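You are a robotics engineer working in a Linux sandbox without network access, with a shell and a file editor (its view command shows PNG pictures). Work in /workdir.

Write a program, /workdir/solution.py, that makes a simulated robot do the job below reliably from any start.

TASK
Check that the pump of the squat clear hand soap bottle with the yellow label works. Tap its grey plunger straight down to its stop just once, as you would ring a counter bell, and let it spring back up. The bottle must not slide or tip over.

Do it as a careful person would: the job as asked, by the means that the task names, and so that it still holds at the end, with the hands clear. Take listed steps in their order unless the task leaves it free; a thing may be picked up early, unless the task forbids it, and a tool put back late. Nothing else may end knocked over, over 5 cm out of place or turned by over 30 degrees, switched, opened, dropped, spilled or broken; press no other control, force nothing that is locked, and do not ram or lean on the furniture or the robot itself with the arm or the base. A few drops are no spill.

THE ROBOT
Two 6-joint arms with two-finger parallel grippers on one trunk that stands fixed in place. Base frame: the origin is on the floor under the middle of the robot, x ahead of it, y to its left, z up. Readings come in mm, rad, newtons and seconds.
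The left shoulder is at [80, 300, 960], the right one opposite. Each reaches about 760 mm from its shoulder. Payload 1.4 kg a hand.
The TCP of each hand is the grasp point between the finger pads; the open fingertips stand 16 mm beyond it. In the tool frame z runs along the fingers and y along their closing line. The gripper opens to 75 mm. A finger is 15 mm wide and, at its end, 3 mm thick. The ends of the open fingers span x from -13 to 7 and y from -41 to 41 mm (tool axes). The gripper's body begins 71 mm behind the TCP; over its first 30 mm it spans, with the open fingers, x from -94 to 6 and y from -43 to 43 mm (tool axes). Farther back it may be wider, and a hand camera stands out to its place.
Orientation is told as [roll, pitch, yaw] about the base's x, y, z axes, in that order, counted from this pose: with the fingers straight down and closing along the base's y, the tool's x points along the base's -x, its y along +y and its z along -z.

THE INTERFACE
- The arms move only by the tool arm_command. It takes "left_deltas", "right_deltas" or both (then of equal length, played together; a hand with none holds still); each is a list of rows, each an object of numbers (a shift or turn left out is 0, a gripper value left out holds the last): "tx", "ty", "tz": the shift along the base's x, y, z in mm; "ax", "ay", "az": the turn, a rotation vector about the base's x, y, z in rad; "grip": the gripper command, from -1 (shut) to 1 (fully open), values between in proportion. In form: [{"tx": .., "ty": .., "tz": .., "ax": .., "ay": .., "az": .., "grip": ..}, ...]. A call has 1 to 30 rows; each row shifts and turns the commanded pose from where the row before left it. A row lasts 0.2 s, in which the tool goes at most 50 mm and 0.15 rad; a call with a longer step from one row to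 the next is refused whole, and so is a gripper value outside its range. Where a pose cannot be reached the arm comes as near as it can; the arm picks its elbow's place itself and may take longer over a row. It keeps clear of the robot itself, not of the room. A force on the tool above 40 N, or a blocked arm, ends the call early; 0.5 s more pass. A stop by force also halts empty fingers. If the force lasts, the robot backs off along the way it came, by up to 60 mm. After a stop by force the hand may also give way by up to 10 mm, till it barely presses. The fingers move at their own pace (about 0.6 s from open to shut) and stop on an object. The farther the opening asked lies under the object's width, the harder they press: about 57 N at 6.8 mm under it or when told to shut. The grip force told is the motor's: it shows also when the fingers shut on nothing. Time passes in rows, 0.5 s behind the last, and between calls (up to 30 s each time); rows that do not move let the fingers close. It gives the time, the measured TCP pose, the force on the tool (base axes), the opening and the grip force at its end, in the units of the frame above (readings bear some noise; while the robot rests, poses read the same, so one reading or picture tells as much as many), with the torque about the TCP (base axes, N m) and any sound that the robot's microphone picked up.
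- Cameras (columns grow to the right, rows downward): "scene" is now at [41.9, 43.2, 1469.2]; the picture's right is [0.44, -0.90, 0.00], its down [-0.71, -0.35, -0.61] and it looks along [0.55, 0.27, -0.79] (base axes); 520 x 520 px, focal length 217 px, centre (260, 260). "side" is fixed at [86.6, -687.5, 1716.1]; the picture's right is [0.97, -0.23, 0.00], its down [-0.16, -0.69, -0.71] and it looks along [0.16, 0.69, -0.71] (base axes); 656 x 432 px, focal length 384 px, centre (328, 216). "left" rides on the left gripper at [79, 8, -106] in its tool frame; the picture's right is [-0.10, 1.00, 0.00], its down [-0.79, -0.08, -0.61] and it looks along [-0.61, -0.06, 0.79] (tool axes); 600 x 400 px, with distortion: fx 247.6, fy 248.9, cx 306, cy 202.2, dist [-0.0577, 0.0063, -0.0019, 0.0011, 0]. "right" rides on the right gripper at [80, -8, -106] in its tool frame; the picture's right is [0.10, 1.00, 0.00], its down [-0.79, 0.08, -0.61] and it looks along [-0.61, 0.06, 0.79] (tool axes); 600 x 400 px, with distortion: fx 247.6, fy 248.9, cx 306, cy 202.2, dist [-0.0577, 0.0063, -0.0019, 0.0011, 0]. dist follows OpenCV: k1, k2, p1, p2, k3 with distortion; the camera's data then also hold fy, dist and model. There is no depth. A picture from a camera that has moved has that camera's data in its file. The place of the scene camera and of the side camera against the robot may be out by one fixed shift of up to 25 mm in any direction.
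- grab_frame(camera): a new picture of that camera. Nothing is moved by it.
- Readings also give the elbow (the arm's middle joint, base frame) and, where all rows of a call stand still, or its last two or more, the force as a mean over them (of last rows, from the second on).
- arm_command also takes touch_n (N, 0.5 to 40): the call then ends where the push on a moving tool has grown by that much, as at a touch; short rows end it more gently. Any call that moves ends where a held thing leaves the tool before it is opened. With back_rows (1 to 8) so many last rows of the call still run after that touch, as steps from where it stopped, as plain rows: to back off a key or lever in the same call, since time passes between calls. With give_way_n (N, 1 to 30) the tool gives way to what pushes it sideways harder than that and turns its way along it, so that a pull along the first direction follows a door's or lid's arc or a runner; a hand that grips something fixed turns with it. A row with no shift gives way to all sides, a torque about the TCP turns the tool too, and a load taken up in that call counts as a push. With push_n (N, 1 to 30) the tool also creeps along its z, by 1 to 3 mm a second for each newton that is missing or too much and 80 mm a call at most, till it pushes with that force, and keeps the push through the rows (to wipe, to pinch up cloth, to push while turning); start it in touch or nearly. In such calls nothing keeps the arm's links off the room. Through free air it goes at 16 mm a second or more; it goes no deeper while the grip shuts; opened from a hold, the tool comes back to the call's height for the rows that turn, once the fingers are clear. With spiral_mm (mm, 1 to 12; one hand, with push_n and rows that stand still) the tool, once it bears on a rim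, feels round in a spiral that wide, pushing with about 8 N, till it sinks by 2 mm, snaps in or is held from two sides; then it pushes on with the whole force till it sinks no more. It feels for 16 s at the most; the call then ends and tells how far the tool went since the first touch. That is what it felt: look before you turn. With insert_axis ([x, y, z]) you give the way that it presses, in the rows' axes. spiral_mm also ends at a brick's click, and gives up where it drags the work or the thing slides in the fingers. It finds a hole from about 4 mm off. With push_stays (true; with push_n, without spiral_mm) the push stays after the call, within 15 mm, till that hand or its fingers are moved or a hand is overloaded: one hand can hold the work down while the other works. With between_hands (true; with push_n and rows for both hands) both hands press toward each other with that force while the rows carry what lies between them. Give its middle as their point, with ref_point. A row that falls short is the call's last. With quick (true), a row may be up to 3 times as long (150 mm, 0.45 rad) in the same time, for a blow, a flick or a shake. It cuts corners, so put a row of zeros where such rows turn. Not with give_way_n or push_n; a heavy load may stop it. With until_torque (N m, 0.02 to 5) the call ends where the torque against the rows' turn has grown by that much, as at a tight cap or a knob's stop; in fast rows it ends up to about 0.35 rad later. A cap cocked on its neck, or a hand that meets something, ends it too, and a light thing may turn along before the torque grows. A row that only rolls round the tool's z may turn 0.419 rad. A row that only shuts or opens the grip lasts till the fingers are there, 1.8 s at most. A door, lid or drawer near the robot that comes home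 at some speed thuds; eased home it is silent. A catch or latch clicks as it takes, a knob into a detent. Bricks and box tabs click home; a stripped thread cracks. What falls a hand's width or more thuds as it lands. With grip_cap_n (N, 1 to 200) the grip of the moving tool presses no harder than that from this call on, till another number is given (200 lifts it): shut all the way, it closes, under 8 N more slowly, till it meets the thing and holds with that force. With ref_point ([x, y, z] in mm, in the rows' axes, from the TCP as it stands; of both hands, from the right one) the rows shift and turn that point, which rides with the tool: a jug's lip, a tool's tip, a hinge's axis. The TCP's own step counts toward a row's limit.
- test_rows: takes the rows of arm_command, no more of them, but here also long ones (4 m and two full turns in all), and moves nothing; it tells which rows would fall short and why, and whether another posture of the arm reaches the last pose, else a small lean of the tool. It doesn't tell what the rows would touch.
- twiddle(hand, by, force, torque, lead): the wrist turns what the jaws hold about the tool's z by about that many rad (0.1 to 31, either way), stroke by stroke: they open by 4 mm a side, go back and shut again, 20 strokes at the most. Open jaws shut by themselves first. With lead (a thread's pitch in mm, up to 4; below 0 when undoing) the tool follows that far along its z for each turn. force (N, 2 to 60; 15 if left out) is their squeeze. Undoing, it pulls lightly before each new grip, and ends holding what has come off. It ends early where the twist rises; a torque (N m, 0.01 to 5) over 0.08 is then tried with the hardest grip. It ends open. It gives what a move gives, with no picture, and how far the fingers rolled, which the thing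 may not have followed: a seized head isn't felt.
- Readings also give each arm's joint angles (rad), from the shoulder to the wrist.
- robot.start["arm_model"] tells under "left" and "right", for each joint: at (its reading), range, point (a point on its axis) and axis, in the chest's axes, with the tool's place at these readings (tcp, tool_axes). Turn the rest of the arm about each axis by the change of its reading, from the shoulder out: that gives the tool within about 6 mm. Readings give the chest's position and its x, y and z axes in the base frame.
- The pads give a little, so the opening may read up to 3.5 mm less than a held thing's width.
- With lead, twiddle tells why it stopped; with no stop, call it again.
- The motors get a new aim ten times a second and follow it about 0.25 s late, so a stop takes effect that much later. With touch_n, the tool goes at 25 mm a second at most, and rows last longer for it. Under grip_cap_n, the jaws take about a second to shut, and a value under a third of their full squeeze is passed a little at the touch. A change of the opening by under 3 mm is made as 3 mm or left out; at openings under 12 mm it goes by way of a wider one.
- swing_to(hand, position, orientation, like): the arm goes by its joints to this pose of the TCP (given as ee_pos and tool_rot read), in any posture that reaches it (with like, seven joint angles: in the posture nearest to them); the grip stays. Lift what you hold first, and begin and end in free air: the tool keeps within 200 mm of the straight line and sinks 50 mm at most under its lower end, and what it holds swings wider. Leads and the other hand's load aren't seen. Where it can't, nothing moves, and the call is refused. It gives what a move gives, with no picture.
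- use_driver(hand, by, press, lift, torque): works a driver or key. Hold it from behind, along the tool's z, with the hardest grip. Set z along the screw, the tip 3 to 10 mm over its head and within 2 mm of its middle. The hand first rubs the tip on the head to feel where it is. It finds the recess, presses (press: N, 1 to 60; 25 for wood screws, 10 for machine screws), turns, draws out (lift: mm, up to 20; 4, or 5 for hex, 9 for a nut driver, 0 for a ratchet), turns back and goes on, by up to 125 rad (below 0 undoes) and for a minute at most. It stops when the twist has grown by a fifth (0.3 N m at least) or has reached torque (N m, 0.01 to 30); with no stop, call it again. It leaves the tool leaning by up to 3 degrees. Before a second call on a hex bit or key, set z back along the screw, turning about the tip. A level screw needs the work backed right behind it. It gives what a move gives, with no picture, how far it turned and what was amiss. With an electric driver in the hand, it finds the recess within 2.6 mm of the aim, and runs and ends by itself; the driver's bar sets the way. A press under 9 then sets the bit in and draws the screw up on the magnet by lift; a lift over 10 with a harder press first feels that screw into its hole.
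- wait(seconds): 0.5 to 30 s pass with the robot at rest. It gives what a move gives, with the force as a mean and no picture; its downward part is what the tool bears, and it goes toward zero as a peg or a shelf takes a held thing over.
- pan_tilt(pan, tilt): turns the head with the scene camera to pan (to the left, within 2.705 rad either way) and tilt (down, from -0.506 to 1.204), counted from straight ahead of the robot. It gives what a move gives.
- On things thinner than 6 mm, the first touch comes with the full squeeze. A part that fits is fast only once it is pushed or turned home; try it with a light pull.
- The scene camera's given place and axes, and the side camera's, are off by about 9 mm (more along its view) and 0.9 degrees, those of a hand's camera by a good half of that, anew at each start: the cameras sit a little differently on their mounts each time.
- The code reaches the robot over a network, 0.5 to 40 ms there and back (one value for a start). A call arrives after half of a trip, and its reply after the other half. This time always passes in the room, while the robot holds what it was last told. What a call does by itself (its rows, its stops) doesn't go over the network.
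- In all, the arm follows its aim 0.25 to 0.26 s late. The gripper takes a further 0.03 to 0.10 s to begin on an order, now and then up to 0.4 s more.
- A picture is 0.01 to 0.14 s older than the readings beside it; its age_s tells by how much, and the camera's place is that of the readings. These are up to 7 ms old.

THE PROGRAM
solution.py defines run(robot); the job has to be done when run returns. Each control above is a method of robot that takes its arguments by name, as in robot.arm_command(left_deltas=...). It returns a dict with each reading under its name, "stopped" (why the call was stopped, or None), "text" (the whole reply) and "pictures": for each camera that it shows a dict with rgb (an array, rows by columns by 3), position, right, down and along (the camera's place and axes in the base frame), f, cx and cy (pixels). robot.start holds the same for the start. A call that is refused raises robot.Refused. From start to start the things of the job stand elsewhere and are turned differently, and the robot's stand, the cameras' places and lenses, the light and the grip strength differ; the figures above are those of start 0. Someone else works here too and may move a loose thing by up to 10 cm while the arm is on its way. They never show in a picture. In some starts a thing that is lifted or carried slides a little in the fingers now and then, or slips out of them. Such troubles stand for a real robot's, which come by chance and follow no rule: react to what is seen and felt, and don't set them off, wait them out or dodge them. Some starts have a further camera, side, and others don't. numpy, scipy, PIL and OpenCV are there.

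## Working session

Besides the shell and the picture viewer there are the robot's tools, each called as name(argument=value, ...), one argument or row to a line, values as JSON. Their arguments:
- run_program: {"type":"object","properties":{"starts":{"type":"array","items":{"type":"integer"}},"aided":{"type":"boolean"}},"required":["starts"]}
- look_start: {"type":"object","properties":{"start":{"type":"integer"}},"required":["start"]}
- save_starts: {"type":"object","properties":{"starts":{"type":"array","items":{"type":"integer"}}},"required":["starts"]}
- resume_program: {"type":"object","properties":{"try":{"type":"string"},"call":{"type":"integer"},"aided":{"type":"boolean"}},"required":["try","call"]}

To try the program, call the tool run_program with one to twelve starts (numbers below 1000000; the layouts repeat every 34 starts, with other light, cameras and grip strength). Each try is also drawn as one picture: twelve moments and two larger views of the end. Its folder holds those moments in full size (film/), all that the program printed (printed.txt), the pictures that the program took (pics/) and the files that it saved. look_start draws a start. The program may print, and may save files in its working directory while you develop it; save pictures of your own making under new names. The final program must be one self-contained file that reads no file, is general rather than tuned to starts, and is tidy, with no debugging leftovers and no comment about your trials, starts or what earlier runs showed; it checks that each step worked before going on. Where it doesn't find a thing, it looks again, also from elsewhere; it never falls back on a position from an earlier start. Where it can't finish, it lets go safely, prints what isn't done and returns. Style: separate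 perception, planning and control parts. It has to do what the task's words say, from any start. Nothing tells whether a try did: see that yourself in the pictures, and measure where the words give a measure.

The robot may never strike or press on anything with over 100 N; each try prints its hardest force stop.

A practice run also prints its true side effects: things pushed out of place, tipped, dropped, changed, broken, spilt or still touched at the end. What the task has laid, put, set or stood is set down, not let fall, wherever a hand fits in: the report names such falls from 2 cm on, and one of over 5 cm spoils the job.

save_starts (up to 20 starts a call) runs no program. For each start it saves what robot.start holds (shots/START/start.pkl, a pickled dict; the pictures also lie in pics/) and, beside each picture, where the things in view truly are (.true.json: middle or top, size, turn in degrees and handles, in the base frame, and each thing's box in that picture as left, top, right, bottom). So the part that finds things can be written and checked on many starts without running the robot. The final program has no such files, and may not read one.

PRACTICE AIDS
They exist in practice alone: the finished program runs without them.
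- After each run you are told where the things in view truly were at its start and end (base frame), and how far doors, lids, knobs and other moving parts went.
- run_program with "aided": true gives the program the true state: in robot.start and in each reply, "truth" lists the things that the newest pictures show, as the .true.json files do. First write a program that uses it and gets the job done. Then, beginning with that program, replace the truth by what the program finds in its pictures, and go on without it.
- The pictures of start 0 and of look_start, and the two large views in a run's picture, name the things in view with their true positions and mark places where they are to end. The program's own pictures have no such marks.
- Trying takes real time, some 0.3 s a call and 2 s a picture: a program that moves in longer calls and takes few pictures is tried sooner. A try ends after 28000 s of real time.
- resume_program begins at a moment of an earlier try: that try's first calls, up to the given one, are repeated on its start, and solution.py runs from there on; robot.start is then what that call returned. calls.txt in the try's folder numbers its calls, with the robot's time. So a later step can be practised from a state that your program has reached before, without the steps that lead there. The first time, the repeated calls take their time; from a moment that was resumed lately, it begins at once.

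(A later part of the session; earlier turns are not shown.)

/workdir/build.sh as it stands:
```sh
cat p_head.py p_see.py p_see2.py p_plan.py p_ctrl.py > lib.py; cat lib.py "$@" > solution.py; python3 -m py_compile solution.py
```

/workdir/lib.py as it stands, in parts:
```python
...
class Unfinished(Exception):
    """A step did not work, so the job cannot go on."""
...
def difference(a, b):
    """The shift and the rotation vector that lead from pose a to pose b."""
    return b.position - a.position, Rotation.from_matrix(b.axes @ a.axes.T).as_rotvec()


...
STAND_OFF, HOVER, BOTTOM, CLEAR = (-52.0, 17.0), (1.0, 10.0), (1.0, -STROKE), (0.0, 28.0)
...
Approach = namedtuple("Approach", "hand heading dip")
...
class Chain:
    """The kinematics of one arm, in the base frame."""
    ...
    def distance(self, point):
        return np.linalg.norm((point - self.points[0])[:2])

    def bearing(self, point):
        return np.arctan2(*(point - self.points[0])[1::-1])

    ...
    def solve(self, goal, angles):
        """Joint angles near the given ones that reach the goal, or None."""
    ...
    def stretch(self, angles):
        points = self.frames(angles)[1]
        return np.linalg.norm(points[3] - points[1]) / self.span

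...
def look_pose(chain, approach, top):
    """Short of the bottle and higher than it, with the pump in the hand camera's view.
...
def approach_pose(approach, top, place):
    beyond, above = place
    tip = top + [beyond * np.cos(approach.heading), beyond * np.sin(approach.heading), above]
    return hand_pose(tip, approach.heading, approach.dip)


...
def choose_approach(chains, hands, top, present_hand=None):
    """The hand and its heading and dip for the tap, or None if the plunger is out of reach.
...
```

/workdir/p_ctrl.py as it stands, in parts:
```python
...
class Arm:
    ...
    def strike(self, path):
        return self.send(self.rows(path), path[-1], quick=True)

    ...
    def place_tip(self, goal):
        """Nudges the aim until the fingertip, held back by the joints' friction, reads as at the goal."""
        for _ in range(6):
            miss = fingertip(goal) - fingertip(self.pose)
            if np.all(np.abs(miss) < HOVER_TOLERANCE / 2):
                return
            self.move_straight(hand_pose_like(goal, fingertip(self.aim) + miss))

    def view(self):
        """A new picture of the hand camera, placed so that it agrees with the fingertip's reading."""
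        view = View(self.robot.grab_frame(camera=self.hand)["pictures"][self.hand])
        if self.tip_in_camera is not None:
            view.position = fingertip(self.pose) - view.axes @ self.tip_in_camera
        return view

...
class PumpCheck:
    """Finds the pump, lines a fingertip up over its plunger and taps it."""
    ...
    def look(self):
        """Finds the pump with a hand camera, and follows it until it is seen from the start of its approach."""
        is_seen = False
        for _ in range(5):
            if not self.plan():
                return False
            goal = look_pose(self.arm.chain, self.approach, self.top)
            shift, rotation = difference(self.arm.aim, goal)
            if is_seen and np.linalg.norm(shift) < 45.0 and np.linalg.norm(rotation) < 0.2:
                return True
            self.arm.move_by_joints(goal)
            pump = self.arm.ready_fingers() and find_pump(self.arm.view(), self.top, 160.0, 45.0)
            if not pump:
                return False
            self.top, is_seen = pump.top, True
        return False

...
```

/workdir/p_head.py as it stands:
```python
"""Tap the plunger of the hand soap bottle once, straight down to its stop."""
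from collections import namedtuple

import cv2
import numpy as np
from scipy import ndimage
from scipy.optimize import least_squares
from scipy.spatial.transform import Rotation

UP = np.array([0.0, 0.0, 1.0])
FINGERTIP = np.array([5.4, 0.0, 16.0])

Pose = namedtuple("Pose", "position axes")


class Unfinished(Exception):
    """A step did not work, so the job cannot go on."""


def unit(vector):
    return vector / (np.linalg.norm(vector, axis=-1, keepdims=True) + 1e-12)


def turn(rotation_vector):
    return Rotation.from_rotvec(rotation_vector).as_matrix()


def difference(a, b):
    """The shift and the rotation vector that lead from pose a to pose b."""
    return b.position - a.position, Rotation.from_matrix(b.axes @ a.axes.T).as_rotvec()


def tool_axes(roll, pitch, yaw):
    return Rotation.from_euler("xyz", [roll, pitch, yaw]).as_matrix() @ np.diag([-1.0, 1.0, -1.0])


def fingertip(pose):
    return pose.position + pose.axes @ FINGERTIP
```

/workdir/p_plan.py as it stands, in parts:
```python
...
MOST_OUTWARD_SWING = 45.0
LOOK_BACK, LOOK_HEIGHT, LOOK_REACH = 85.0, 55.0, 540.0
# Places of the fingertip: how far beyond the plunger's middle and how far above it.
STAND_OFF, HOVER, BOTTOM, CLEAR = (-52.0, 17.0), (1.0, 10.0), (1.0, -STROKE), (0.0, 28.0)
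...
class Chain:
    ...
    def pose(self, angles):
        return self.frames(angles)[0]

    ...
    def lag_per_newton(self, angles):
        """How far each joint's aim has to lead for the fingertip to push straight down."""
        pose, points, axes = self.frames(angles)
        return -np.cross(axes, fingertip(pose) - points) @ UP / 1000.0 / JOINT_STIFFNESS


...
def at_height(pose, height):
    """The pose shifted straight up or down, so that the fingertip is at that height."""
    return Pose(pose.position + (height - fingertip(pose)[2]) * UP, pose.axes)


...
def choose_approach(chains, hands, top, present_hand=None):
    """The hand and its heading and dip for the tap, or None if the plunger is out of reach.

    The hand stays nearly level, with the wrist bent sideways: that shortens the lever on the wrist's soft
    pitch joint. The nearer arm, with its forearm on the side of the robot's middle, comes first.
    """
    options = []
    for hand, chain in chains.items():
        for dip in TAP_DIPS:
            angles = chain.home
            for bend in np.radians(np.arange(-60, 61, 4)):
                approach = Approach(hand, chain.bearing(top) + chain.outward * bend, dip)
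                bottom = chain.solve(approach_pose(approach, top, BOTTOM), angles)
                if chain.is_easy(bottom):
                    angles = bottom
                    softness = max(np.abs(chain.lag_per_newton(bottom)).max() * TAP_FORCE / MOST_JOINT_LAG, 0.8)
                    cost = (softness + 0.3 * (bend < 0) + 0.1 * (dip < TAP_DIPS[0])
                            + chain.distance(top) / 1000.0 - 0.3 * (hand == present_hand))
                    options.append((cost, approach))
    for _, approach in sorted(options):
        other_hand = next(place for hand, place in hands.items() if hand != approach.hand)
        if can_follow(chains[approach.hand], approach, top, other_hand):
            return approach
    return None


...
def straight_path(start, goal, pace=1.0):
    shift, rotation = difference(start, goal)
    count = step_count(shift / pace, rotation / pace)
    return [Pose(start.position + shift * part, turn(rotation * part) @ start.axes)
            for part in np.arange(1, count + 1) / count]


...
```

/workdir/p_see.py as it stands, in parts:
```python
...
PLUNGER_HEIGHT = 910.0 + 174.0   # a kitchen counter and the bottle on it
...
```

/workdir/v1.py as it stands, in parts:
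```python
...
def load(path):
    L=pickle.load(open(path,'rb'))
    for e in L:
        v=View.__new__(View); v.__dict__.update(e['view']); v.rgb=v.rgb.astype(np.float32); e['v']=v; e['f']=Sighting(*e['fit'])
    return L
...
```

```bash
cd /workdir && cat v1.py d5.py d4.py; ls runs/026_start21 runs/026_start21/pics | head -80; cat runs/026_start21/calls.txt | head -60
```

```text
from t1 import *
def load(path):
    L=pickle.load(open(path,'rb'))
    for e in L:
        v=View.__new__(View); v.__dict__.update(e['view']); v.rgb=v.rgb.astype(np.float32); e['v']=v; e['f']=Sighting(*e['fit'])
    return L
def full(e,f=None,txt=''):
    v=e['v']; s=f or e['f']; im=v.rgb.astype(np.uint8)[:,:,::-1].copy()
    P,N=pump_outline((v.position-s.top)@s.axes,s.sunk); uv=v.project(s.top+P@s.axes.T)
    for u in uv[::2]: cv2.circle(im,tuple(np.int32(np.round(u))),0,(0,0,255),-1)
    im=im[::-1,::-1].copy(); cv2.putText(im,'%s r%d q%.2f s%.1f'%(txt,e['radius'],s.quality,s.sunk),(3,15),0,.5,(0,255,255),1); return im
if __name__=='__main__':
    out=[]
    for a in sys.argv[1:]:
        p,idx=a.split(':'); L=load(f'runs/{p}/log.pkl')
        out+=[full(L[int(i)],txt=p+':'+i) for i in idx.split(',')]
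    sheet(out,3)
from v1 import *
exec(open('d2.py').read().split("names=")[0].split("def inside")[1].join(["def inside",""]))
np.set_printoptions(precision=3)
out=[]
for a in sys.argv[1:]:
    p,idx=a.split(':'); L=load(f'runs/{p}/log.pkl')
    for i in idx.split(','):
        e=L[int(i)]; v=e['v']; x=feats(v,v.tones(.7),e['f']); print(p,i,'q on rough c1w',np.array(x)[[0,1,4,10]]); out.append(draw(v,e['f'],p[4:]+':'+i))
sheet(out,6)
from v1 import *
import glob
from multiprocessing import Pool
cv2.setNumThreads(1); lib.LEAST_PUMP_MERIT=-9
def work(path):
    L=load(path); res=[]
    for i,e in enumerate(L):
        v=e['v']; t0=time.time(); st=e['strokes'] if e['radius']!=20 else LIKELY_DOWN
        f=find_pump(v,e['expected'],e['radius'],e['hd'],st); dt=time.time()-t0
        side=unit(np.cross(UP,f.top-v.position)); neg=[]
        if NEG:
          for sh in(-1,1):
            r=min(e['radius'],60); g=find_pump(v,f.top+sh*(r+45)*side,r,e['hd'])
            if np.linalg.norm(v.project(g.top-45*UP)-v.project(f.top-45*UP))>14: neg.append(g.quality)
        res.append((path.split('/')[1],i,e['radius'],tuple(f),e['B']@(f.top-e['f'].top),neg,dt))
    return res
NEG=len(sys.argv)>2
if __name__=='__main__':
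    with Pool(2) as p: R=sum(p.map(work,sorted(glob.glob('runs/%s_*/log.pkl'%sys.argv[1])),1),[])
    pickle.dump(R,open('res.pkl','wb')); np.set_printoptions(precision=2)
    for r in(160,60,40,30,20):
        q=np.sort([x[3][3] for x in R if x[2]==r]); n=np.sort(sum([x[5] for x in R if x[2]==r],[]))
        if len(q): print(r,len(q),q[:5],'med %.2f'%np.median(q),'neg',n[-4:],'t%.1f'%np.mean([x[6] for x in R if x[2]==r]),'sunk',np.percentile([x[3][2] for x in R if x[2]==r],[0,10,50,90,100]))
    for x in R:
        if np.linalg.norm(x[4])>3 or x[3][3]<.45: print(x[:3],'q%.2f'%x[3][3],np.round(x[4]))
runs/026_start21:
calls.txt
film
film.png
pics
printed.txt
solution.py

runs/026_start21/pics:
000_left.json
000_left.png
000_right.json
000_right.png
000_scene.json
000_scene.png
000_side.json
000_side.png
006_left.json
006_left.png
008_left.json
008_left.png
013_scene.json
013_scene.png
015_scene.json
015_scene.png
017_scene.json
017_scene.png
018_side.json
018_side.png
024_left.json
024_left.png
029_scene.json
029_scene.png
031_scene.json
031_scene.png
033_scene.json
033_scene.png
034_side.json
034_side.png
040_left.json
040_left.png
044_left.json
044_left.png
048_left.json
048_left.png
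052_left.json
052_left.png
056_left.json
056_left.png
060_left.json
060_left.png
064_left.json
064_left.png
068_left.json
068_left.png
077_right.json
077_right.png
080_right.json
080_right.png
1 1.2 s test_rows
2 3.6 s arm_command
3 3.6 s test_rows
4 6.3 s arm_command
5 6.3 s grab_frame
6 7.6 s arm_command
7 7.6 s grab_frame
8 12.7 s test_rows
9 15.4 s arm_command
10 16.6 s pan_tilt
11 16.6 s grab_frame
12 18.0 s pan_tilt
13 18.0 s grab_frame
14 19.6 s pan_tilt
15 19.6 s grab_frame
16 19.7 s grab_frame
17 21.4 s test_rows
18 22.1 s arm_command
19 22.2 s test_rows
20 24.9 s arm_command
21 24.9 s grab_frame
22 29.9 s test_rows
23 32.7 s arm_command
24 34.0 s pan_tilt
25 34.0 s grab_frame
26 35.3 s pan_tilt
27 35.4 s grab_frame
28 37.0 s pan_tilt
29 37.0 s grab_frame
30 37.0 s grab_frame
31 38.8 s test_rows
32 39.5 s arm_command
33 39.5 s test_rows
34 42.3 s arm_command
35 42.3 s grab_frame
36 48.6 s test_rows
37 50.3 s arm_command
38 50.3 s grab_frame
39 55.3 s test_rows
40 57.4 s arm_command
41 57.4 s grab_frame
42 62.5 s test_rows
43 64.4 s arm_command
44 64.5 s grab_frame
45 67.6 s test_rows
46 70.1 s arm_command
47 70.1 s grab_frame
48 73.2 s test_rows
49 76.0 s arm_command
50 76.0 s grab_frame
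51 79.5 s test_rows
52 82.0 s arm_command
53 82.1 s grab_frame
54 85.8 s test_rows
55 86.7 s arm_command
56 86.7 s grab_frame
57 92.0 s test_rows
58 94.8 s arm_command
59 94.9 s test_rows
60 97.6 s arm_command
```

```bash
cd /workdir && sh build.sh hook.py && echo ok
```

```text
ok
```

run_program(
  starts=[21,31,25],
)

```text
start 21: the program ran to its end; ended at 106 s after 67 calls; force stops 0; side effects: none; picture: runs/027_start21/film.png
truly, at the start (base frame, mm): grey hand soap pump middle [678.0, 60.0, 1074.0], slid to -0.0 (shut 0.0, open 12.0); hand soap bottle middle [679.0, 62.0, 980.0], turned -13.0 degrees; odds drawer middle [507.0, 174.0, 748.0], slid to 0.0 (shut 0.0, open 400.0); utensil drawer middle [507.0, -373.0, 748.0], slid to 0.0 (shut 0.0, open 400.0)
truly, at the end (base frame, mm): grey hand soap pump middle [678.0, 60.0, 1074.0], slid to -0.0 (shut 0.0, open 12.0); hand soap bottle middle [679.0, 62.0, 980.0], turned -13.0 degrees
truly, parts that move: grey hand soap pump slides from 0 (shut) to 12 (open) mm: -0 at the start, -0 to -0 on the way, -0 at the end; odds drawer slides from 0 (shut) to 400 (open) mm: 0 at the start, 0 to 0 on the way, 0 at the end; utensil drawer slides from 0 (shut) to 400 (open) mm: 0 at the start, 0 to 0 on the way, 0 at the end
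Not done: the pump was not found within reach, so it was not tapped
r160 q0.54[ 678   58 1096] | r160 q0.61[ 679   57 1096] | r160 q0.60[ 681   56 1098] | r160 q0.53[ 760  293 1135] | r160 q0.00[ 499  269 1138] | r160 q0.41[ 685 -144 1032] | r160 q0.38[ 527   91 1123] | r160 q0.26[ 544  -66 1013] | r160 q0.57[ 679   61 1093] | r160 q0.60[ 679   59 1095] | r160 q0.41[ 758 -203 1102]

start 31: the program ran to its end; ended at 116 s after 92 calls; force stops 0; side effects: none; picture: runs/027_start31/film.png
truly, at the start (base frame, mm): grey hand soap pump middle [671.0, -38.0, 1074.0], slid to -0.0 (shut 0.0, open 12.0); hand soap bottle middle [673.0, -39.0, 980.0], turned -111.0 degrees; utensil drawer middle [557.0, -373.0, 748.0], slid to 0.0 (shut 0.0, open 400.0); odds drawer middle [557.0, 174.0, 748.0], slid to 0.0 (shut 0.0, open 400.0)
truly, at the end (base frame, mm): grey hand soap pump middle [670.0, -38.0, 1074.0], slid to -0.0 (shut 0.0, open 12.0); hand soap bottle middle [673.0, -39.0, 980.0], turned -112.0 degrees
truly, parts that move: grey hand soap pump slides from 0 (shut) to 12 (open) mm: -0 at the start, -0 to 7.8 on the way, -0 at the end; utensil drawer slides from 0 (shut) to 400 (open) mm: 0 at the start, 0 to 0 on the way, 0 at the end; odds drawer slides from 0 (shut) to 400 (open) mm: 0 at the start, 0 to 0 on the way, 0 at the end
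The plunger went down to its stop.
It sprang back up, and the bottle stands where it stood.
r160 q0.65[ 669  -32 1109] | r160 q0.65[ 670  -32 1110] | r160 q0.70[ 668  -32 1111] | r160 q0.00[ 425  354 1139] | r160 q0.35[ 589   23 1100] | r160 q0.20[ 635  -38 1074] | r160 q0.00[ 244   52 1136] | r160 q0.00[ 252 -151 1132] | r160 q0.60[ 677  -29 1077] | r160 q0.60[ 677  -32 1073] | r30 q0.59[-57   8  20] | r30 q0.53[ 1 -1  9] | HIT l hd-10 n4 d10.1 xy[ 1.5 -1.4] Fz8 | up 1.00s | r20 q0.35 s9.7[ 8 -2 -6] | r40 q0.52 s-0.2[-53  -1  -4]

start 25: the program ran to its end; ended at 40 s after 51 calls; force stops 0; side effects: none; picture: runs/027_start25/film.png
truly, at the start (base frame, mm): grey hand soap pump middle [683.0, 15.0, 1074.0], slid to -0.0 (shut 0.0, open 12.0); hand soap bottle middle [683.0, 18.0, 980.0], turned 5.0 degrees; utensil drawer middle [557.0, -323.0, 748.0], slid to 0.0 (shut 0.0, open 400.0); odds drawer middle [557.0, 224.0, 748.0], slid to 0.0 (shut 0.0, open 400.0)
truly, at the end (base frame, mm): grey hand soap pump middle [683.0, 15.0, 1074.0], slid to -0.0 (shut 0.0, open 12.0); hand soap bottle middle [683.0, 18.0, 980.0], turned 5.0 degrees; utensil drawer middle [557.0, -323.0, 748.0], slid to 0.0 (shut 0.0, open 400.0)
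truly, parts that move: grey hand soap pump slides from 0 (shut) to 12 (open) mm: -0 at the start, -0 to 9.8 on the way, -0 at the end; utensil drawer slides from 0 (shut) to 400 (open) mm: 0 at the start, 0 to 0 on the way, 0 at the end; odds drawer slides from 0 (shut) to 400 (open) mm: 0 at the start, 0 to 0 on the way, 0 at the end
The plunger went down to its stop.
It sprang back up, and the bottle stands where it stood.
r160 q0.69[ 683   18 1087] | r30 q0.68[-61   4  20] | r30 q0.67[ 0 -5 11] | r30 q0.64[ 2  2 17] | r30 q0.56[2 0 7] | HIT l hd9 n4 d12.8 xy[ 0.1 -0.5] Fz5 | up 1.00s | r20 q0.63 s10.8[ 2  0 -8] | r40 q0.74 s0.6[-48  -2  11]
```

```bash
cd /workdir && cat planmap.py; cat t1.py | head -30; cat > g1.py <<'EOF'
from lib import *
import pickle
np.set_printoptions(suppress=True,precision=3,linewidth=200)
S=pickle.load(open('shots/0/start.pkl','rb'))
chains={h:Chain(S,h) for h in('left','right')}
hands={h:c.tool.position for h,c in chains.items()}
for top in ([678,58,1084],[678,58,1096],[669,-32,1109],[683,18,1087],[683,18,1100]):
    top=np.array(top,float); print(top,choose_approach(chains,hands,top))
    for h,c in chains.items():
        for bend in (0,20,40,52):
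            a=Approach(h,c.bearing(top)+c.outward*np.radians(bend),np.radians(8))
            out=[]
            for p in [look_pose(c,a,top)]+[approach_pose(a,top,x) for x in(STAND_OFF,CLEAR,BOTTOM)]:
                q=c.solve(p,c.home); out.append(None if q is None else round(c.stretch(q),3))
            print('  ',h,round(c.distance(top)),bend,out)
EOF
ls shots | head -40; python3 g1.py
```

```text
import pickle,json,time,sys,numpy as np
from lib import *
st=pickle.load(open(f'shots/{sys.argv[1]}/start.pkl','rb'));ch={h:Chain(st,h) for h in('left','right')}
for h,c in ch.items(): print(h,c.is_easy(c.solve(raised_pose(c),c.home)))
ys=range(300,-301,-75); print('    ',''.join('%10d'%y for y in ys))
for x in (340,380,420,480,560,620,660,700,740):
    line='%4d'%x
    for y in ys:
        top=np.array([x,y,1084.]); ap=choose_approach(ch,{h:c.tool.position for h,c in ch.items()},top)
        if ap is None: line+='         -'; continue
        c=ch[ap.hand]; q=c.solve(approach_pose(ap,top,HOVER),c.home)
        line+=' %s%+4d/%2d%s'%(ap.hand[0],np.degrees(c.outward*(ap.heading-c.bearing(top))),np.abs(c.lag_per_newton(q)*1000).max(),'f' if ap.dip<0.1 else ' ')
    print(line,flush=True)
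import pickle,sys,time,lib
from lib import *
np.set_printoptions(suppress=True,precision=1,linewidth=200)
def draw(v,s,txt,k=3,w=55,up=25,dn=140):
    P,N=pump_outline((v.position-s.top)@s.axes,s.sunk); uv=v.project(s.top+P@s.axes.T); c=np.int32(uv.mean(0))
    im=cv2.copyMakeBorder(v.rgb.astype(np.uint8)[:,:,::-1],200,200,200,200,0); o=c-[w,85]
    im=cv2.resize(im[o[1]+200:o[1]+370,o[0]+200:o[0]+200+2*w],None,fx=k,fy=k,interpolation=cv2.INTER_CUBIC)
    for u in uv: cv2.circle(im,tuple(np.int32(np.round((u-o+.5)*k-.5))),1,(0,0,255),-1)
    im=im[::-1,::-1].copy(); cv2.putText(im,txt,(3,15),0,.5,(0,255,255),1); return im
def sheet(out,n):
    while len(out)%n: out.append(out[0]*0)
    cv2.imwrite('view/a.png',np.vstack([np.hstack(out[i:i+n]) for i in range(0,len(out),n)]))
if __name__=='__main__':
  out=[]; keep=[]
  for s in range(10):
    st,log=pickle.load(open(f'runs/007_start{s}/log.pkl','rb')); top=np.array([t for t in st['truth'] if 'pump' in t['name']][0]['handles'][0])
    for tag,h,r,rd in log:
        if tag not in('look','hover','clear','after'): continue
        v=View(r['pictures'][h]); t0=time.time()
        c=pump_candidates(v,top,130 if tag=='look' else 45,40); t1=time.time(); f=fit_pump(v,c[0])
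        far=[x for x in c if np.linalg.norm(v.project(x.top)-v.project(c[0].top))>12]
        print(s,tag,'%.2f %.2f q %.2f'%(c[0].quality,far[0].quality if far else 0,f.quality),c[0].top-top,f.top-top,np.degrees(Rotation.from_matrix(f.axes).as_rotvec()),'%.1f %.1f'%(t1-t0,time.time()-t1))
        keep.append((v,f))
        if tag in('look','hover') and s<6: out.append(draw(v,f,f'{s} {tag}'))
  sheet(out,6); pickle.dump(keep,open('fits.pkl','wb'))
0
1
10
11
12
13
14
15
16
17
18
19
2
3
4
5
6
7
8
9
[ 678.   58. 1084.] Approach(hand='left', heading=np.float64(0.3947131276083978), dip=np.float64(0.05235987755982989))
   left 664 0 [np.float64(0.966), np.float64(0.798), np.float64(0.895), np.float64(0.86)]
   left 664 20 [np.float64(0.966), np.float64(0.833), np.float64(0.92), np.float64(0.885)]
   left 664 40 [np.float64(0.966), np.float64(0.931), np.float64(0.991), np.float64(0.957)]
   left 664 52 [np.float64(0.966), None, None, None]
   right 714 0 [np.float64(0.966), np.float64(0.881), np.float64(0.98), np.float64(0.948)]
   right 714 20 [np.float64(0.966), np.float64(0.916), None, np.float64(0.973)]
   right 714 40 [np.float64(0.966), None, None, None]
   right 714 52 [np.float64(0.966), None, None, None]
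[ 678.   58. 1096.] None
   left 664 0 [np.float64(0.984), np.float64(0.811), np.float64(0.907), np.float64(0.87)]
   left 664 20 [np.float64(0.984), np.float64(0.846), np.float64(0.932), np.float64(0.895)]
   left 664 40 [np.float64(0.984), np.float64(0.943), None, np.float64(0.967)]
   left 664 52 [np.float64(0.984), None, None, None]
   right 714 0 [np.float64(0.983), np.float64(0.893), np.float64(0.991), np.float64(0.958)]
   right 714 20 [np.float64(0.983), np.float64(0.928), None, np.float64(0.983)]
   right 714 40 [np.float64(0.983), None, None, None]
   right 714 52 [np.float64(0.983), None, None, None]
[ 669.  -32. 1109.] None
   left 694 0 [None, np.float64(0.873), np.float64(0.97), np.float64(0.933)]
   left 694 20 [None, np.float64(0.907), np.float64(0.994), np.float64(0.958)]
   left 694 40 [None, None, None, None]
   left 694 52 [None, None, None, None]
   right 665 0 [None, np.float64(0.828), np.float64(0.923), np.float64(0.885)]
   right 665 20 [None, np.float64(0.862), np.float64(0.947), np.float64(0.91)]
   right 665 40 [None, np.float64(0.958), None, np.float64(0.981)]
   right 665 52 [None, None, None, None]
[ 683.   18. 1087.] Approach(hand='left', heading=np.float64(0.20326431476331136), dip=np.float64(0.05235987755982989))
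   left 684 0 [np.float64(0.971), np.float64(0.834), np.float64(0.931), np.float64(0.897)]
   left 684 20 [np.float64(0.971), np.float64(0.869), np.float64(0.956), np.float64(0.922)]
   left 684 40 [np.float64(0.971), np.float64(0.966), None, np.float64(0.994)]
   left 684 52 [np.float64(0.971), None, None, None]
   right 699 0 [np.float64(0.97), np.float64(0.86), np.float64(0.958), np.float64(0.924)]
   right 699 20 [np.float64(0.97), np.float64(0.894), np.float64(0.982), np.float64(0.95)]
   right 699 40 [np.float64(0.97), np.float64(0.992), None, None]
   right 699 52 [np.float64(0.97), None, None, None]
[ 683.   18. 1100.] None
   left 684 0 [np.float64(0.989), np.float64(0.848), np.float64(0.944), np.float64(0.908)]
   left 684 20 [np.float64(0.989), np.float64(0.882), np.float64(0.969), np.float64(0.933)]
   left 684 40 [np.float64(0.989), np.float64(0.979), None, None]
   left 684 52 [np.float64(0.989), None, None, None]
   right 699 0 [np.float64(0.989), np.float64(0.873), np.float64(0.97), np.float64(0.935)]
   right 699 20 [np.float64(0.989), np.float64(0.907), np.float64(0.995), np.float64(0.96)]
   right 699 40 [np.float64(0.989), None, None, None]
   right 699 52 [np.float64(0.989), None, None, None]
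```

```bash
cd /workdir && cat e10.py; ls runs | sed 's/_start.*//' | uniq -c | tr '\n' ' '; for d in runs/01[789]_*; do echo $d; cut -c1-220 $d/printed.txt | head -14; done
```

```text
import os
def thing(r,n): return [t for t in r['truth'] if n in t['name']][0]
def variant(robot):
    for k in range(99):
        try: os.mkdir('/tmp/var/%d'%k); return k
        except FileExistsError: pass
def tap(self):
    a=self.arm; c=a.chain; a.view(); out=[]
    goal=approach_pose(self.approach,self.top,HOVER)
    Fp,hold,D=V=[(15,0,30),(9,0,30),(0,0,70),(12,0,30)][variant(self.robot)%4]
    for i in range(12):
        hover=a.pose; start=c.solve(hover,a.angles); bottom=c.solve(at_height(hover,self.top[2]-12),a.angles)
        lag=c.lag_per_newton(bottom); per=np.linalg.norm(difference(c.pose(bottom),c.pose(bottom+lag))[0])
        last=bottom+lag*D/per; pk=bottom+lag*Fp
        qs=[start+.4*(pk-start),pk]+[pk]*hold+[last] if Fp else [start+f*(last-start) for f in(.3,.55,.75,.9,1)]
        ok=a.strike([c.pose(q) for q in qs]); out.append(thing(a.reading,'pump')['now'])
        a.strike(straight_path(a.aim,at_height(hover,self.top[2]+22),pace=3.0)); a.place_tip(goal)
    print(V,out,np.sum(out))
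    raise Unfinished('end')
PumpCheck.tap=tap
      1 002       1 003       1 004       1 005       2 006      10 007       1 008       3 009       1 010       2 011       1 012       1 013       3 014       8 015      12 016       3 017       6 018       1 019       8 020       6 021       8 022       8 023       5 024       2 025      12 026       3 027 runs/017_start15
True [9.7, 10.7, 10.0, 9.4, 9.8, 10.8, 10.5, 8.9, 9.4, 8.1, 9.0, 9.4, 10.1, 9.1, 10.1, 8.3, 8.8, 10.4, 8.8, 9.1, 9.0, 10.5, 9.5, 10.0, 8.8] 238.2
Not done: end
runs/017_start4
False [12.0, 12.0, 12.0, 11.9, 12.0, 12.0, 12.0, 12.0, 12.0, 12.0, 12.0, 12.0, 12.0, 12.0, 12.0, 12.0, 12.0, 12.0, 12.0, 12.0, 12.0, 12.0, 12.0, 12.0, 12.0] 299.9
Not done: end
runs/017_start40
False [10.0, 11.4, 11.4, 11.8, 10.2, 10.0, 10.5, 10.4, 11.7, 9.9, 9.1, 10.7, 11.0, 8.8, 8.5, 10.7, 11.5, 10.1, 11.9, 10.3, 10.9, 11.4, 9.9, 10.9, 10.7] 263.7
Not done: end
runs/018_start108
(0, 0, 65) [8.7, 8.9, 9.5, 8.6, 8.6, 8.0, 8.9, 8.5, 8.6, 9.0, 8.0, 8.7] 104.0
Not done: end
runs/018_start142
(0, 0, 45) [6.7, 6.7, 6.6, 5.8, 6.3, 6.7, 6.1, 6.5, 6.4, 6.4, 6.6, 6.7] 77.5
Not done: end
runs/018_start176
(15, 1, 30) [4.8, 4.4, 5.1, 5.4, 4.8, 3.7, 5.1, 6.0, 5.8, 5.2, 6.0, 5.7] 62.0
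Not done: end
runs/018_start40
(0, 0, 92) [12.0, 12.0, 12.0, 12.0, 12.0, 12.0, 12.0, 12.0, 12.0, 12.0, 12.0, 12.0] 144.0
Not done: end
runs/018_start6
(15, 0, 30) [4.7, 5.6, 5.0, 5.8, 4.2, 5.3, 6.1, 4.9, 6.0, 3.9, 4.2, 4.2] 59.900000000000006
Not done: end
runs/018_start74
(11, 0, 30) [5.2, 4.5, 4.4, 3.4, 5.5, 5.5, 4.0, 4.8, 4.8, 3.5, 4.2, 4.4] 54.199999999999996
Not done: end
runs/019_start40
(15, 0, 30) [3.4, 5.5, 4.6, 4.7, 4.0, 5.9, 5.3, 4.4, 5.2, 4.7, 5.5, 4.6] 57.80000000000001
Not done: end
```

```bash
cd /workdir && cat > g2.py <<'EOF'
from v1 import *
import glob
R=[]
for p in sorted(glob.glob('runs/0[12]*_*/log.pkl')):
    if p<'runs/015': continue
    try: L=pickle.load(open(p,'rb'))
    except Exception: continue
    if not L or not isinstance(L[0],dict): continue
    idx=[i for i,e in enumerate(L) if e['radius']==30]
    if not idx: continue
    lk=L[idx[0]-1]; fin=L[idx[-1]]
    if lk['radius']!=160: continue
    d=np.linalg.norm((lk['fit'][0]-lk['view']['position'])[:2])
    R.append((p.split('/')[1],d,lk['fit'][0][2]-1084,L[idx[0]]['fit'][0][2]-1084,fin['fit'][0][2]-1084,*(fin['B']@(lk['fit'][0]-fin['fit'][0]))[:2]))
for r in R: print(r[0],np.array(r[1:]))
A=np.array([r[1:] for r in R]); print(A.mean(0),A.std(0)); print('look-final',(A[:,1]-A[:,3]).std(),np.polyfit(A[:,1],A[:,3],1))
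EOF
python3 g2.py
```

```text
015_start1 [233.8   8.7   1.8   4.1  -2.5  -6.8]
015_start2 [225.9  -8.7  -4.8  -4.8  -4.4  -0.3]
015_start3 [234.2   4.8   0.9   2.1  -4.9  -3. ]
015_start4 [234.2   9.9   6.7   6.7   1.3  -4.3]
015_start5 [226.4  10.7   8.8   7.4   3.8   1.2]
015_start6 [244.6  -1.2  -0.6   0.   -3.4  -0.3]
015_start7 [266.4  23.2  54.1  13.3   5.5 -10.8]
015_start9 [242.6   2.9  -1.3  -0.9  -9.   -1.2]
016_start10 [238.3   3.9  -3.4  -0.5  -9.8  -4. ]
016_start11 [246.2   3.7   0.7   1.4  -2.3  -3.2]
016_start12 [240.4   7.1   1.7   2.6  -5.7   1.7]
016_start13 [240.5   6.1   2.1   3.2  -3.1  -6. ]
016_start14 [251.2   1.3   3.    2.3   3.9  -1.8]
016_start15 [219.8   5.9   1.7   3.   -3.2  -2.9]
016_start16 [246.9  18.3  38.1   8.1  -5.4  -8.1]
016_start17 [213.    8.9   2.7   4.9  -1.9  -4.4]
016_start18 [206.1  -8.6  -7.   -6.5  -7.4   2.9]
016_start19 [232.3 -11.4  -6.   -6.8  -7.7   4.8]
016_start40 [246.9  -2.4  -1.2   0.   -3.4   0.6]
016_start41 [238.   20.6   9.5  12.5   3.4  -8.6]
020_start34 [213.  -11.2  -3.4  -3.9  -3.9   2.1]
020_start42 [242.8 -17.3 -11.2 -10.2 -11.3  -5.8]
020_start44 [244.3  -7.   -4.8  -3.5  -8.9  -4.4]
020_start47 [248.4   6.2  -0.2   3.6  -3.8  -6.3]
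020_start50 [268.   17.2   5.6   8.4  -5.4  -7.2]
020_start53 [245.  -10.9  -7.5  -6.3  -9.7   2.1]
020_start74 [246.5  -2.6  -0.2  -0.2  -4.8   3. ]
020_start75 [218.5  20.7  11.   12.8   2.9  -8.4]
021_start108 [251.   -1.3  -0.6   0.2  -6.3   0.1]
021_start142 [252.9  -2.5   0.    0.5  -5.2   0.4]
021_start176 [247.3  -2.8  -0.9  -0.7  -3.3  -2. ]
021_start210 [249.1   0.6   0.2  -0.4  -6.2   2.9]
021_start48 [234.1   2.6  -0.9   0.4  -7.8   5.1]
021_start74 [246.5  -2.5  -0.5   0.4  -6.1   1.3]
022_start108 [249.1  -1.7  -0.3  -0.3  -5.4   2.2]
022_start68 [245.  -12.9  -3.8  -4.2  -1.9  -0.5]
022_start69 [229.2  11.5   7.3   7.4  -4.2   5.2]
022_start70 [229.4  -9.   -4.3  -4.9  -4.   -3.4]
022_start73 [218.   11.6   8.5   7.1   4.9   1.7]
022_start77 [229.3   0.7  -1.8  -0.6  -9.4   0.4]
022_start83 [219.2   4.8   1.7   2.4  -2.3  -3.5]
022_start86 [228.4  -9.3  -5.3  -6.1  -5.8   0. ]
023_start102 [184.9 -10.1 -24.1  -4.7  -5.7   4.6]
023_start103 [224.5   9.6  15.5   4.5  -3.8  -7.4]
023_start104 [231.7  -9.2  -6.8  -5.3  -2.   -1.9]
023_start107 [230.   11.8  25.    7.    3.6  -0.6]
023_start111 [223.6   1.7 -31.2  -0.7 -11.8  -1.7]
023_start115 [220.9   7.4   9.8   2.3  -2.8  -4.6]
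023_start116 [242.3   1.5   9.6   0.7  -7.    3.2]
023_start120 [232.2  -9.4  22.9  -6.5  -5.9   1.2]
024_start144 [199.6  -2.8   1.5   0.5  -2.3   0. ]
024_start145 [242.5   0.7  -1.6  -1.2  -6.8  -2.6]
024_start151 [224.1   5.7   2.5   2.4  -1.5  -2.1]
024_start244 [254.1  -2.2  -0.4   0.1  -5.7   1.6]
025_start136 [233.2  -5.   -3.4  -2.5  -1.4   2.9]
025_start170 [211.   -2.2  -2.5  -2.2  -2.    0.1]
027_start25 [292.    2.9   1.5   2.1  -8.1   0.2]
027_start31 [296.9 -10.8  -6.7  -5.3  -5.6   4.8]
[236.7   1.3   1.9   0.8  -4.   -1.2] [18.8  9.1 12.   5.1  3.9  3.9]
look-final 4.369900338064073 [0.5 0.1]
```

```bash
cd /workdir && python3 - <<'EOF'
import re
p=open('p_plan.py').read()
p=p.replace("LOOK_BACK, LOOK_HEIGHT, LOOK_REACH = 85.0, 55.0, 540.0","LOOK_BACK, LOOK_HEIGHT, LOOK_REACH = 85.0, 55.0, 520.0")
p=p.replace("- 0.3 * (hand == present_hand))","- 0.12 * (hand == present_hand))")
open('p_plan.py','w').write(p)
c=open('p_ctrl.py').read()
c=c.replace("            self.top, is_seen = pump.top, True\n","            self.top, is_seen = weigh_height(pump.top), True\n")
open('p_ctrl.py','w').write(c)
s=open('p_see.py').read()
s=s.rstrip('\n')+'''


def weigh_height(top):
    """From afar, the camera's tilt makes the height seen as doubtful as the usual one, so both count alike."""
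    return np.r_[top[:2], (top[2] + PLUNGER_HEIGHT) / 2]
'''
open('p_see.py','w').write(s)
EOF
cat > e11.py <<'EOF'


np.set_printoptions(suppress=True,precision=3,linewidth=200)
def thing(r,n): return [t for t in r['truth'] if n in t['name']][0]
def tap(self):
    a=self.arm; c=a.chain; a.view()
    goal=approach_pose(self.approach,self.top,HOVER)
    print(a.hand,'r%.0f bend%.0f dip%.0f'%(c.distance(self.top),np.degrees(c.outward*(self.approach.heading-c.bearing(self.top))),np.degrees(self.approach.dip)))
    nb=0
    for F in (9,10,11,12,13,14,15):
        hover=a.pose; start=c.solve(hover,a.angles); bottom=c.solve(at_height(hover,self.top[2]-12),a.angles)
        lag=c.lag_per_newton(bottom); per=np.linalg.norm(difference(c.pose(bottom),c.pose(bottom+lag))[0])
        last=bottom+lag*F; pk=bottom+lag*15
        if F==9: print('lag',lag*1000,'per %.1f'%per)
        ok=a.strike([c.pose(q) for q in [start+.4*(pk-start),pk,pk,last]])
        sh,ro=difference(a.pose,c.pose(last))
        print(F,ok,thing(a.reading,'pump')['now'],'err%.0f rot%.3f'%(np.linalg.norm(sh),np.linalg.norm(ro)),(last-a.angles)[1:4],'Fz',a.reading[a.hand+'_ft_force'][2])
        a.strike(straight_path(a.aim,at_height(hover,self.top[2]+22),pace=3.0)); a.place_tip(goal)
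        nb+=not ok
        if nb==2: break
    raise Unfinished('end')
PumpCheck.tap=tap
EOF
sh build.sh e11.py; python3 - <<'EOF'
import pickle,glob
for i in range(0,20,3):
    s=pickle.load(open(f'/workdir/shots/{i}/start.pkl','rb')); print(i,s['chest position'],s['left_ee_pos'],s['right_ee_pos'])
EOF
```

```text
0 [0.0, 0.0, 959.9] [305.4, 300.2, 1033.1] [235.8, -461.6, 1034.1]
3 [0.1, -0.0, 959.9] [306.1, 300.7, 1033.5] [236.4, -463.3, 1034.6]
6 [0.1, 0.1, 960.0] [305.8, 302.5, 1032.6] [237.3, -463.9, 1035.0]
9 [0.2, -0.1, 960.0] [307.4, 298.8, 885.0] [306.3, -299.9, 884.3]
12 [-0.0, -0.0, 960.3] [305.6, 302.4, 1033.2] [238.1, -461.1, 1034.2]
15 [-0.1, 0.1, 960.0] [306.1, 299.2, 1032.7] [236.6, -462.2, 1033.9]
18 [-0.0, -0.1, 960.1] [305.4, 300.0, 884.1] [305.6, -302.5, 884.3]
```

run_program(
  starts=[21,31,25,6,15,4],
  aided=true,
)

```text
start 21: the program ran to its end; ended at 48 s after 74 calls; force stops 0; side effects: spilled 5 ml or g; picture: runs/028_start21/film.png
truly, at the start (base frame, mm): grey hand soap pump middle [678.0, 60.0, 1074.0], slid to -0.0 (shut 0.0, open 12.0); hand soap bottle middle [679.0, 62.0, 980.0], turned -13.0 degrees; odds drawer middle [507.0, 174.0, 748.0], slid to 0.0 (shut 0.0, open 400.0); utensil drawer middle [507.0, -373.0, 748.0], slid to 0.0 (shut 0.0, open 400.0)
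truly, at the end (base frame, mm): grey hand soap pump middle [678.0, 60.0, 1074.0], slid to -0.0 (shut 0.0, open 12.0); hand soap bottle middle [679.0, 62.0, 980.0], turned -13.0 degrees; utensil drawer middle [507.0, -373.0, 748.0], slid to 0.0 (shut 0.0, open 400.0)
truly, parts that move: grey hand soap pump slides from 0 (shut) to 12 (open) mm: -0 at the start, -0 to 12 on the way, -0 at the end; odds drawer slides from 0 (shut) to 400 (open) mm: 0 at the start, 0 to 0 on the way, 0 at the end; utensil drawer slides from 0 (shut) to 400 (open) mm: 0 at the start, 0 to 0 on the way, 0 at the end
left r661 bend35 dip8
lag [ 0.     7.871  5.534 19.161 -2.629  0.025] per 10.8
9 True 12.0 err92 rot0.287 [0.092 0.007 0.186] Fz 9.0
10 False 0.5 err118 rot0.378 [0.104 0.021 0.253] Fz 2.3
11 False 1.2 err128 rot0.399 [0.08  0.084 0.235] Fz 1.6
Not done: end

start 31: the program ran to its end; ended at 58 s after 84 calls; force stops 0; side effects: spilled 10 ml or g; something was spilt; picture: runs/028_start31/film.png
truly, at the start (base frame, mm): grey hand soap pump middle [671.0, -38.0, 1074.0], slid to -0.0 (shut 0.0, open 12.0); hand soap bottle middle [673.0, -39.0, 980.0], turned -111.0 degrees; utensil drawer middle [557.0, -373.0, 748.0], slid to 0.0 (shut 0.0, open 400.0); odds drawer middle [557.0, 174.0, 748.0], slid to 0.0 (shut 0.0, open 400.0)
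truly, at the end (base frame, mm): grey hand soap pump middle [671.0, -38.0, 1074.0], slid to -0.0 (shut 0.0, open 12.0); hand soap bottle middle [673.0, -39.0, 980.0], turned -111.0 degrees; odds drawer middle [557.0, 174.0, 748.0], slid to 0.0 (shut 0.0, open 400.0)
truly, parts that move: grey hand soap pump slides from 0 (shut) to 12 (open) mm: -0 at the start, -0 to 12 on the way, -0 at the end; utensil drawer slides from 0 (shut) to 400 (open) mm: 0 at the start, 0 to 0 on the way, 0 at the end; odds drawer slides from 0 (shut) to 400 (open) mm: 0 at the start, 0 to 0 on the way, 0 at the end
right r662 bend39 dip3
lag [ 0.     7.853  5.492 18.722 -1.109 -0.038] per 10.5
9 True 11.8 err89 rot0.269 [0.056 0.068 0.141] Fz 7.5
10 True 11.9 err97 rot0.299 [0.081 0.044 0.171] Fz 7.4
11 True 12.0 err107 rot0.341 [0.092 0.03  0.221] Fz 10.7
12 True 12.0 err115 rot0.359 [0.082 0.075 0.202] Fz 13.0
13 False 2.1 err142 rot0.454 [0.096 0.085 0.276] Fz -0.3
14 False 1.4 err152 rot0.454 [0.088 0.145 0.229] Fz -2.1
Not done: end

start 25: the program ran to its end; ended at 39 s after 56 calls; force stops 0; side effects: spilled 3 ml or g; picture: runs/028_start25/film.png
truly, at the start (base frame, mm): grey hand soap pump middle [683.0, 15.0, 1074.0], slid to -0.0 (shut 0.0, open 12.0); hand soap bottle middle [683.0, 18.0, 980.0], turned 5.0 degrees; utensil drawer middle [557.0, -323.0, 748.0], slid to 0.0 (shut 0.0, open 400.0); odds drawer middle [557.0, 224.0, 748.0], slid to 0.0 (shut 0.0, open 400.0)
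truly, at the end (base frame, mm): grey hand soap pump middle [683.0, 15.0, 1074.0], slid to -0.0 (shut 0.0, open 12.0); hand soap bottle middle [683.0, 18.0, 980.0], turned 5.0 degrees; utensil drawer middle [557.0, -323.0, 748.0], slid to 0.0 (shut 0.0, open 400.0)
truly, parts that move: grey hand soap pump slides from 0 (shut) to 12 (open) mm: -0 at the start, -0 to 0.7 on the way, -0 at the end; utensil drawer slides from 0 (shut) to 400 (open) mm: 0 at the start, 0 to 0 on the way, 0 at the end; odds drawer slides from 0 (shut) to 400 (open) mm: 0 at the start, 0 to 0 on the way, 0 at the end
left r690 bend33 dip3
lag [ 0.     8.251  5.68  20.258 -1.071  0.034] per 11.7
9 False -0.0 err118 rot0.355 [0.071 0.072 0.213] Fz 1.9
10 False 0.7 err126 rot0.365 [0.067 0.11  0.194] Fz 2.2
Not done: end

start 6: the program ran to its end; ended at 46 s after 65 calls; force stops 2, the hardest at 40 N; side effects: clear soap tipped; spilled 6 ml or g; clear soap was pushed out of place; something was spilt; picture: runs/028_start6/film.png
truly, at the start (base frame, mm): grey hand soap pump middle [643.0, 19.0, 1074.0], slid to -0.0 (shut 0.0, open 12.0); hand soap bottle middle [645.0, 20.0, 980.0], turned -76.0 degrees; odds drawer middle [507.0, 174.0, 748.0], slid to 0.0 (shut 0.0, open 400.0); utensil drawer middle [507.0, -373.0, 748.0], slid to 0.0 (shut 0.0, open 400.0)
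truly, at the end (base frame, mm): grey hand soap pump middle [553.0, 7.0, 925.0], slid to -0.0 (shut 0.0, open 12.0); hand soap bottle middle [467.0, -30.0, 930.0], turned -66.0 degrees; utensil drawer middle [507.0, -373.0, 748.0], slid to 0.0 (shut 0.0, open 400.0)
truly, parts that move: grey hand soap pump slides from 0 (shut) to 12 (open) mm: -0 at the start, -0 to 12 on the way, -0 at the end; odds drawer slides from 0 (shut) to 400 (open) mm: 0 at the start, 0 to 0 on the way, 0 at the end; utensil drawer slides from 0 (shut) to 400 (open) mm: 0 at the start, 0 to 0 on the way, 0 at the end
left r651 bend48 dip3
lag [ 0.     7.65   5.123 15.784 -1.922  0.015] per 9.1
9 True 11.3 err79 rot0.252 [0.068 0.039 0.147] Fz 6.4
10 True 12.0 err87 rot0.279 [0.072 0.053 0.153] Fz 10.3
11 True 12.0 err95 rot0.311 [0.08  0.044 0.193] Fz 11.1
12 False -0.0 err53 rot0.128 [0.058 0.027 0.057] Fz -0.1
13 False -0.0 err58 rot0.126 [0.053 0.051 0.042] Fz 0.1
Not done: end

start 15: the program ran to its end; ended at 68 s after 116 calls; force stops 0; side effects: spilled 11 ml or g; something was spilt; picture: runs/028_start15/film.png
truly, at the start (base frame, mm): grey hand soap pump middle [621.0, 92.0, 1074.0], slid to -0.0 (shut 0.0, open 12.0); hand soap bottle middle [621.0, 90.0, 980.0], turned -171.0 degrees; odds drawer middle [507.0, 174.0, 748.0], slid to 0.0 (shut 0.0, open 400.0); utensil drawer middle [507.0, -373.0, 748.0], slid to 0.0 (shut 0.0, open 400.0)
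truly, at the end (base frame, mm): grey hand soap pump middle [621.0, 93.0, 1074.0], slid to -0.0 (shut 0.0, open 12.0); hand soap bottle middle [621.0, 90.0, 980.0], turned -171.0 degrees; utensil drawer middle [507.0, -373.0, 748.0], slid to 0.0 (shut 0.0, open 400.0)
truly, parts that move: grey hand soap pump slides from 0 (shut) to 12 (open) mm: -0 at the start, -0 to 12 on the way, -0 at the end; odds drawer slides from 0 (shut) to 400 (open) mm: 0 at the start, 0 to 0 on the way, 0 at the end; utensil drawer slides from 0 (shut) to 400 (open) mm: 0 at the start, 0 to 0 on the way, 0 at the end
left r599 bend52 dip8
lag [ 0.     6.965  4.851 13.622 -5.605  0.043] per 7.8
9 True 11.1 err68 rot0.228 [0.062 0.045 0.117] Fz 6.2
10 True 12.0 err75 rot0.245 [0.07  0.044 0.132] Fz 10.8
11 True 12.0 err82 rot0.261 [0.067 0.07  0.122] Fz 9.9
12 True 12.0 err89 rot0.299 [0.079 0.054 0.168] Fz 13.1
13 True 12.0 err96 rot0.320 [0.088 0.059 0.17 ] Fz 13.1
14 True 12.0 err102 rot0.333 [0.094 0.067 0.177] Fz 12.8
15 True 12.0 err110 rot0.353 [0.098 0.079 0.179] Fz 16.2
Not done: end

start 4: the program ran to its end; ended at 56 s after 86 calls; force stops 0; side effects: spilled 10 ml or g; something was spilt; picture: runs/028_start4/film.png
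truly, at the start (base frame, mm): grey hand soap pump middle [513.0, 28.0, 1074.0], slid to -0.0 (shut 0.0, open 12.0); hand soap bottle middle [511.0, 27.0, 980.0], turned 109.0 degrees; utensil drawer middle [607.0, -373.0, 748.0], slid to 0.0 (shut 0.0, open 400.0); odds drawer middle [607.0, 174.0, 748.0], slid to 0.0 (shut 0.0, open 400.0)
truly, at the end (base frame, mm): grey hand soap pump middle [513.0, 28.0, 1074.0], slid to -0.0 (shut 0.0, open 12.0); hand soap bottle middle [511.0, 27.0, 980.0], turned 110.0 degrees; utensil drawer middle [607.0, -373.0, 748.0], slid to 0.0 (shut 0.0, open 400.0)
truly, parts that move: grey hand soap pump slides from 0 (shut) to 12 (open) mm: -0 at the start, -0 to 12 on the way, -0 at the end; utensil drawer slides from 0 (shut) to 400 (open) mm: 0 at the start, 0 to 0 on the way, 0 at the end; odds drawer slides from 0 (shut) to 400 (open) mm: 0 at the start, 0 to 0 on the way, 0 at the end
left r526 bend52 dip8
lag [ 0.     6.01   4.738 12.755 -6.295  0.068] per 6.6
9 True 9.6 err58 rot0.206 [0.054 0.055 0.075] Fz 8.3
10 True 12.0 err62 rot0.233 [0.057 0.04  0.139] Fz 8.0
11 True 11.7 err69 rot0.234 [0.065 0.059 0.104] Fz 9.9
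12 True 12.0 err74 rot0.261 [0.067 0.065 0.124] Fz 9.7
13 True 12.0 err80 rot0.285 [0.075 0.061 0.153] Fz 12.2
14 True 12.0 err86 rot0.305 [0.086 0.062 0.154] Fz 12.8
15 True 12.0 err92 rot0.334 [0.086 0.071 0.173] Fz 15.6
Not done: end
```

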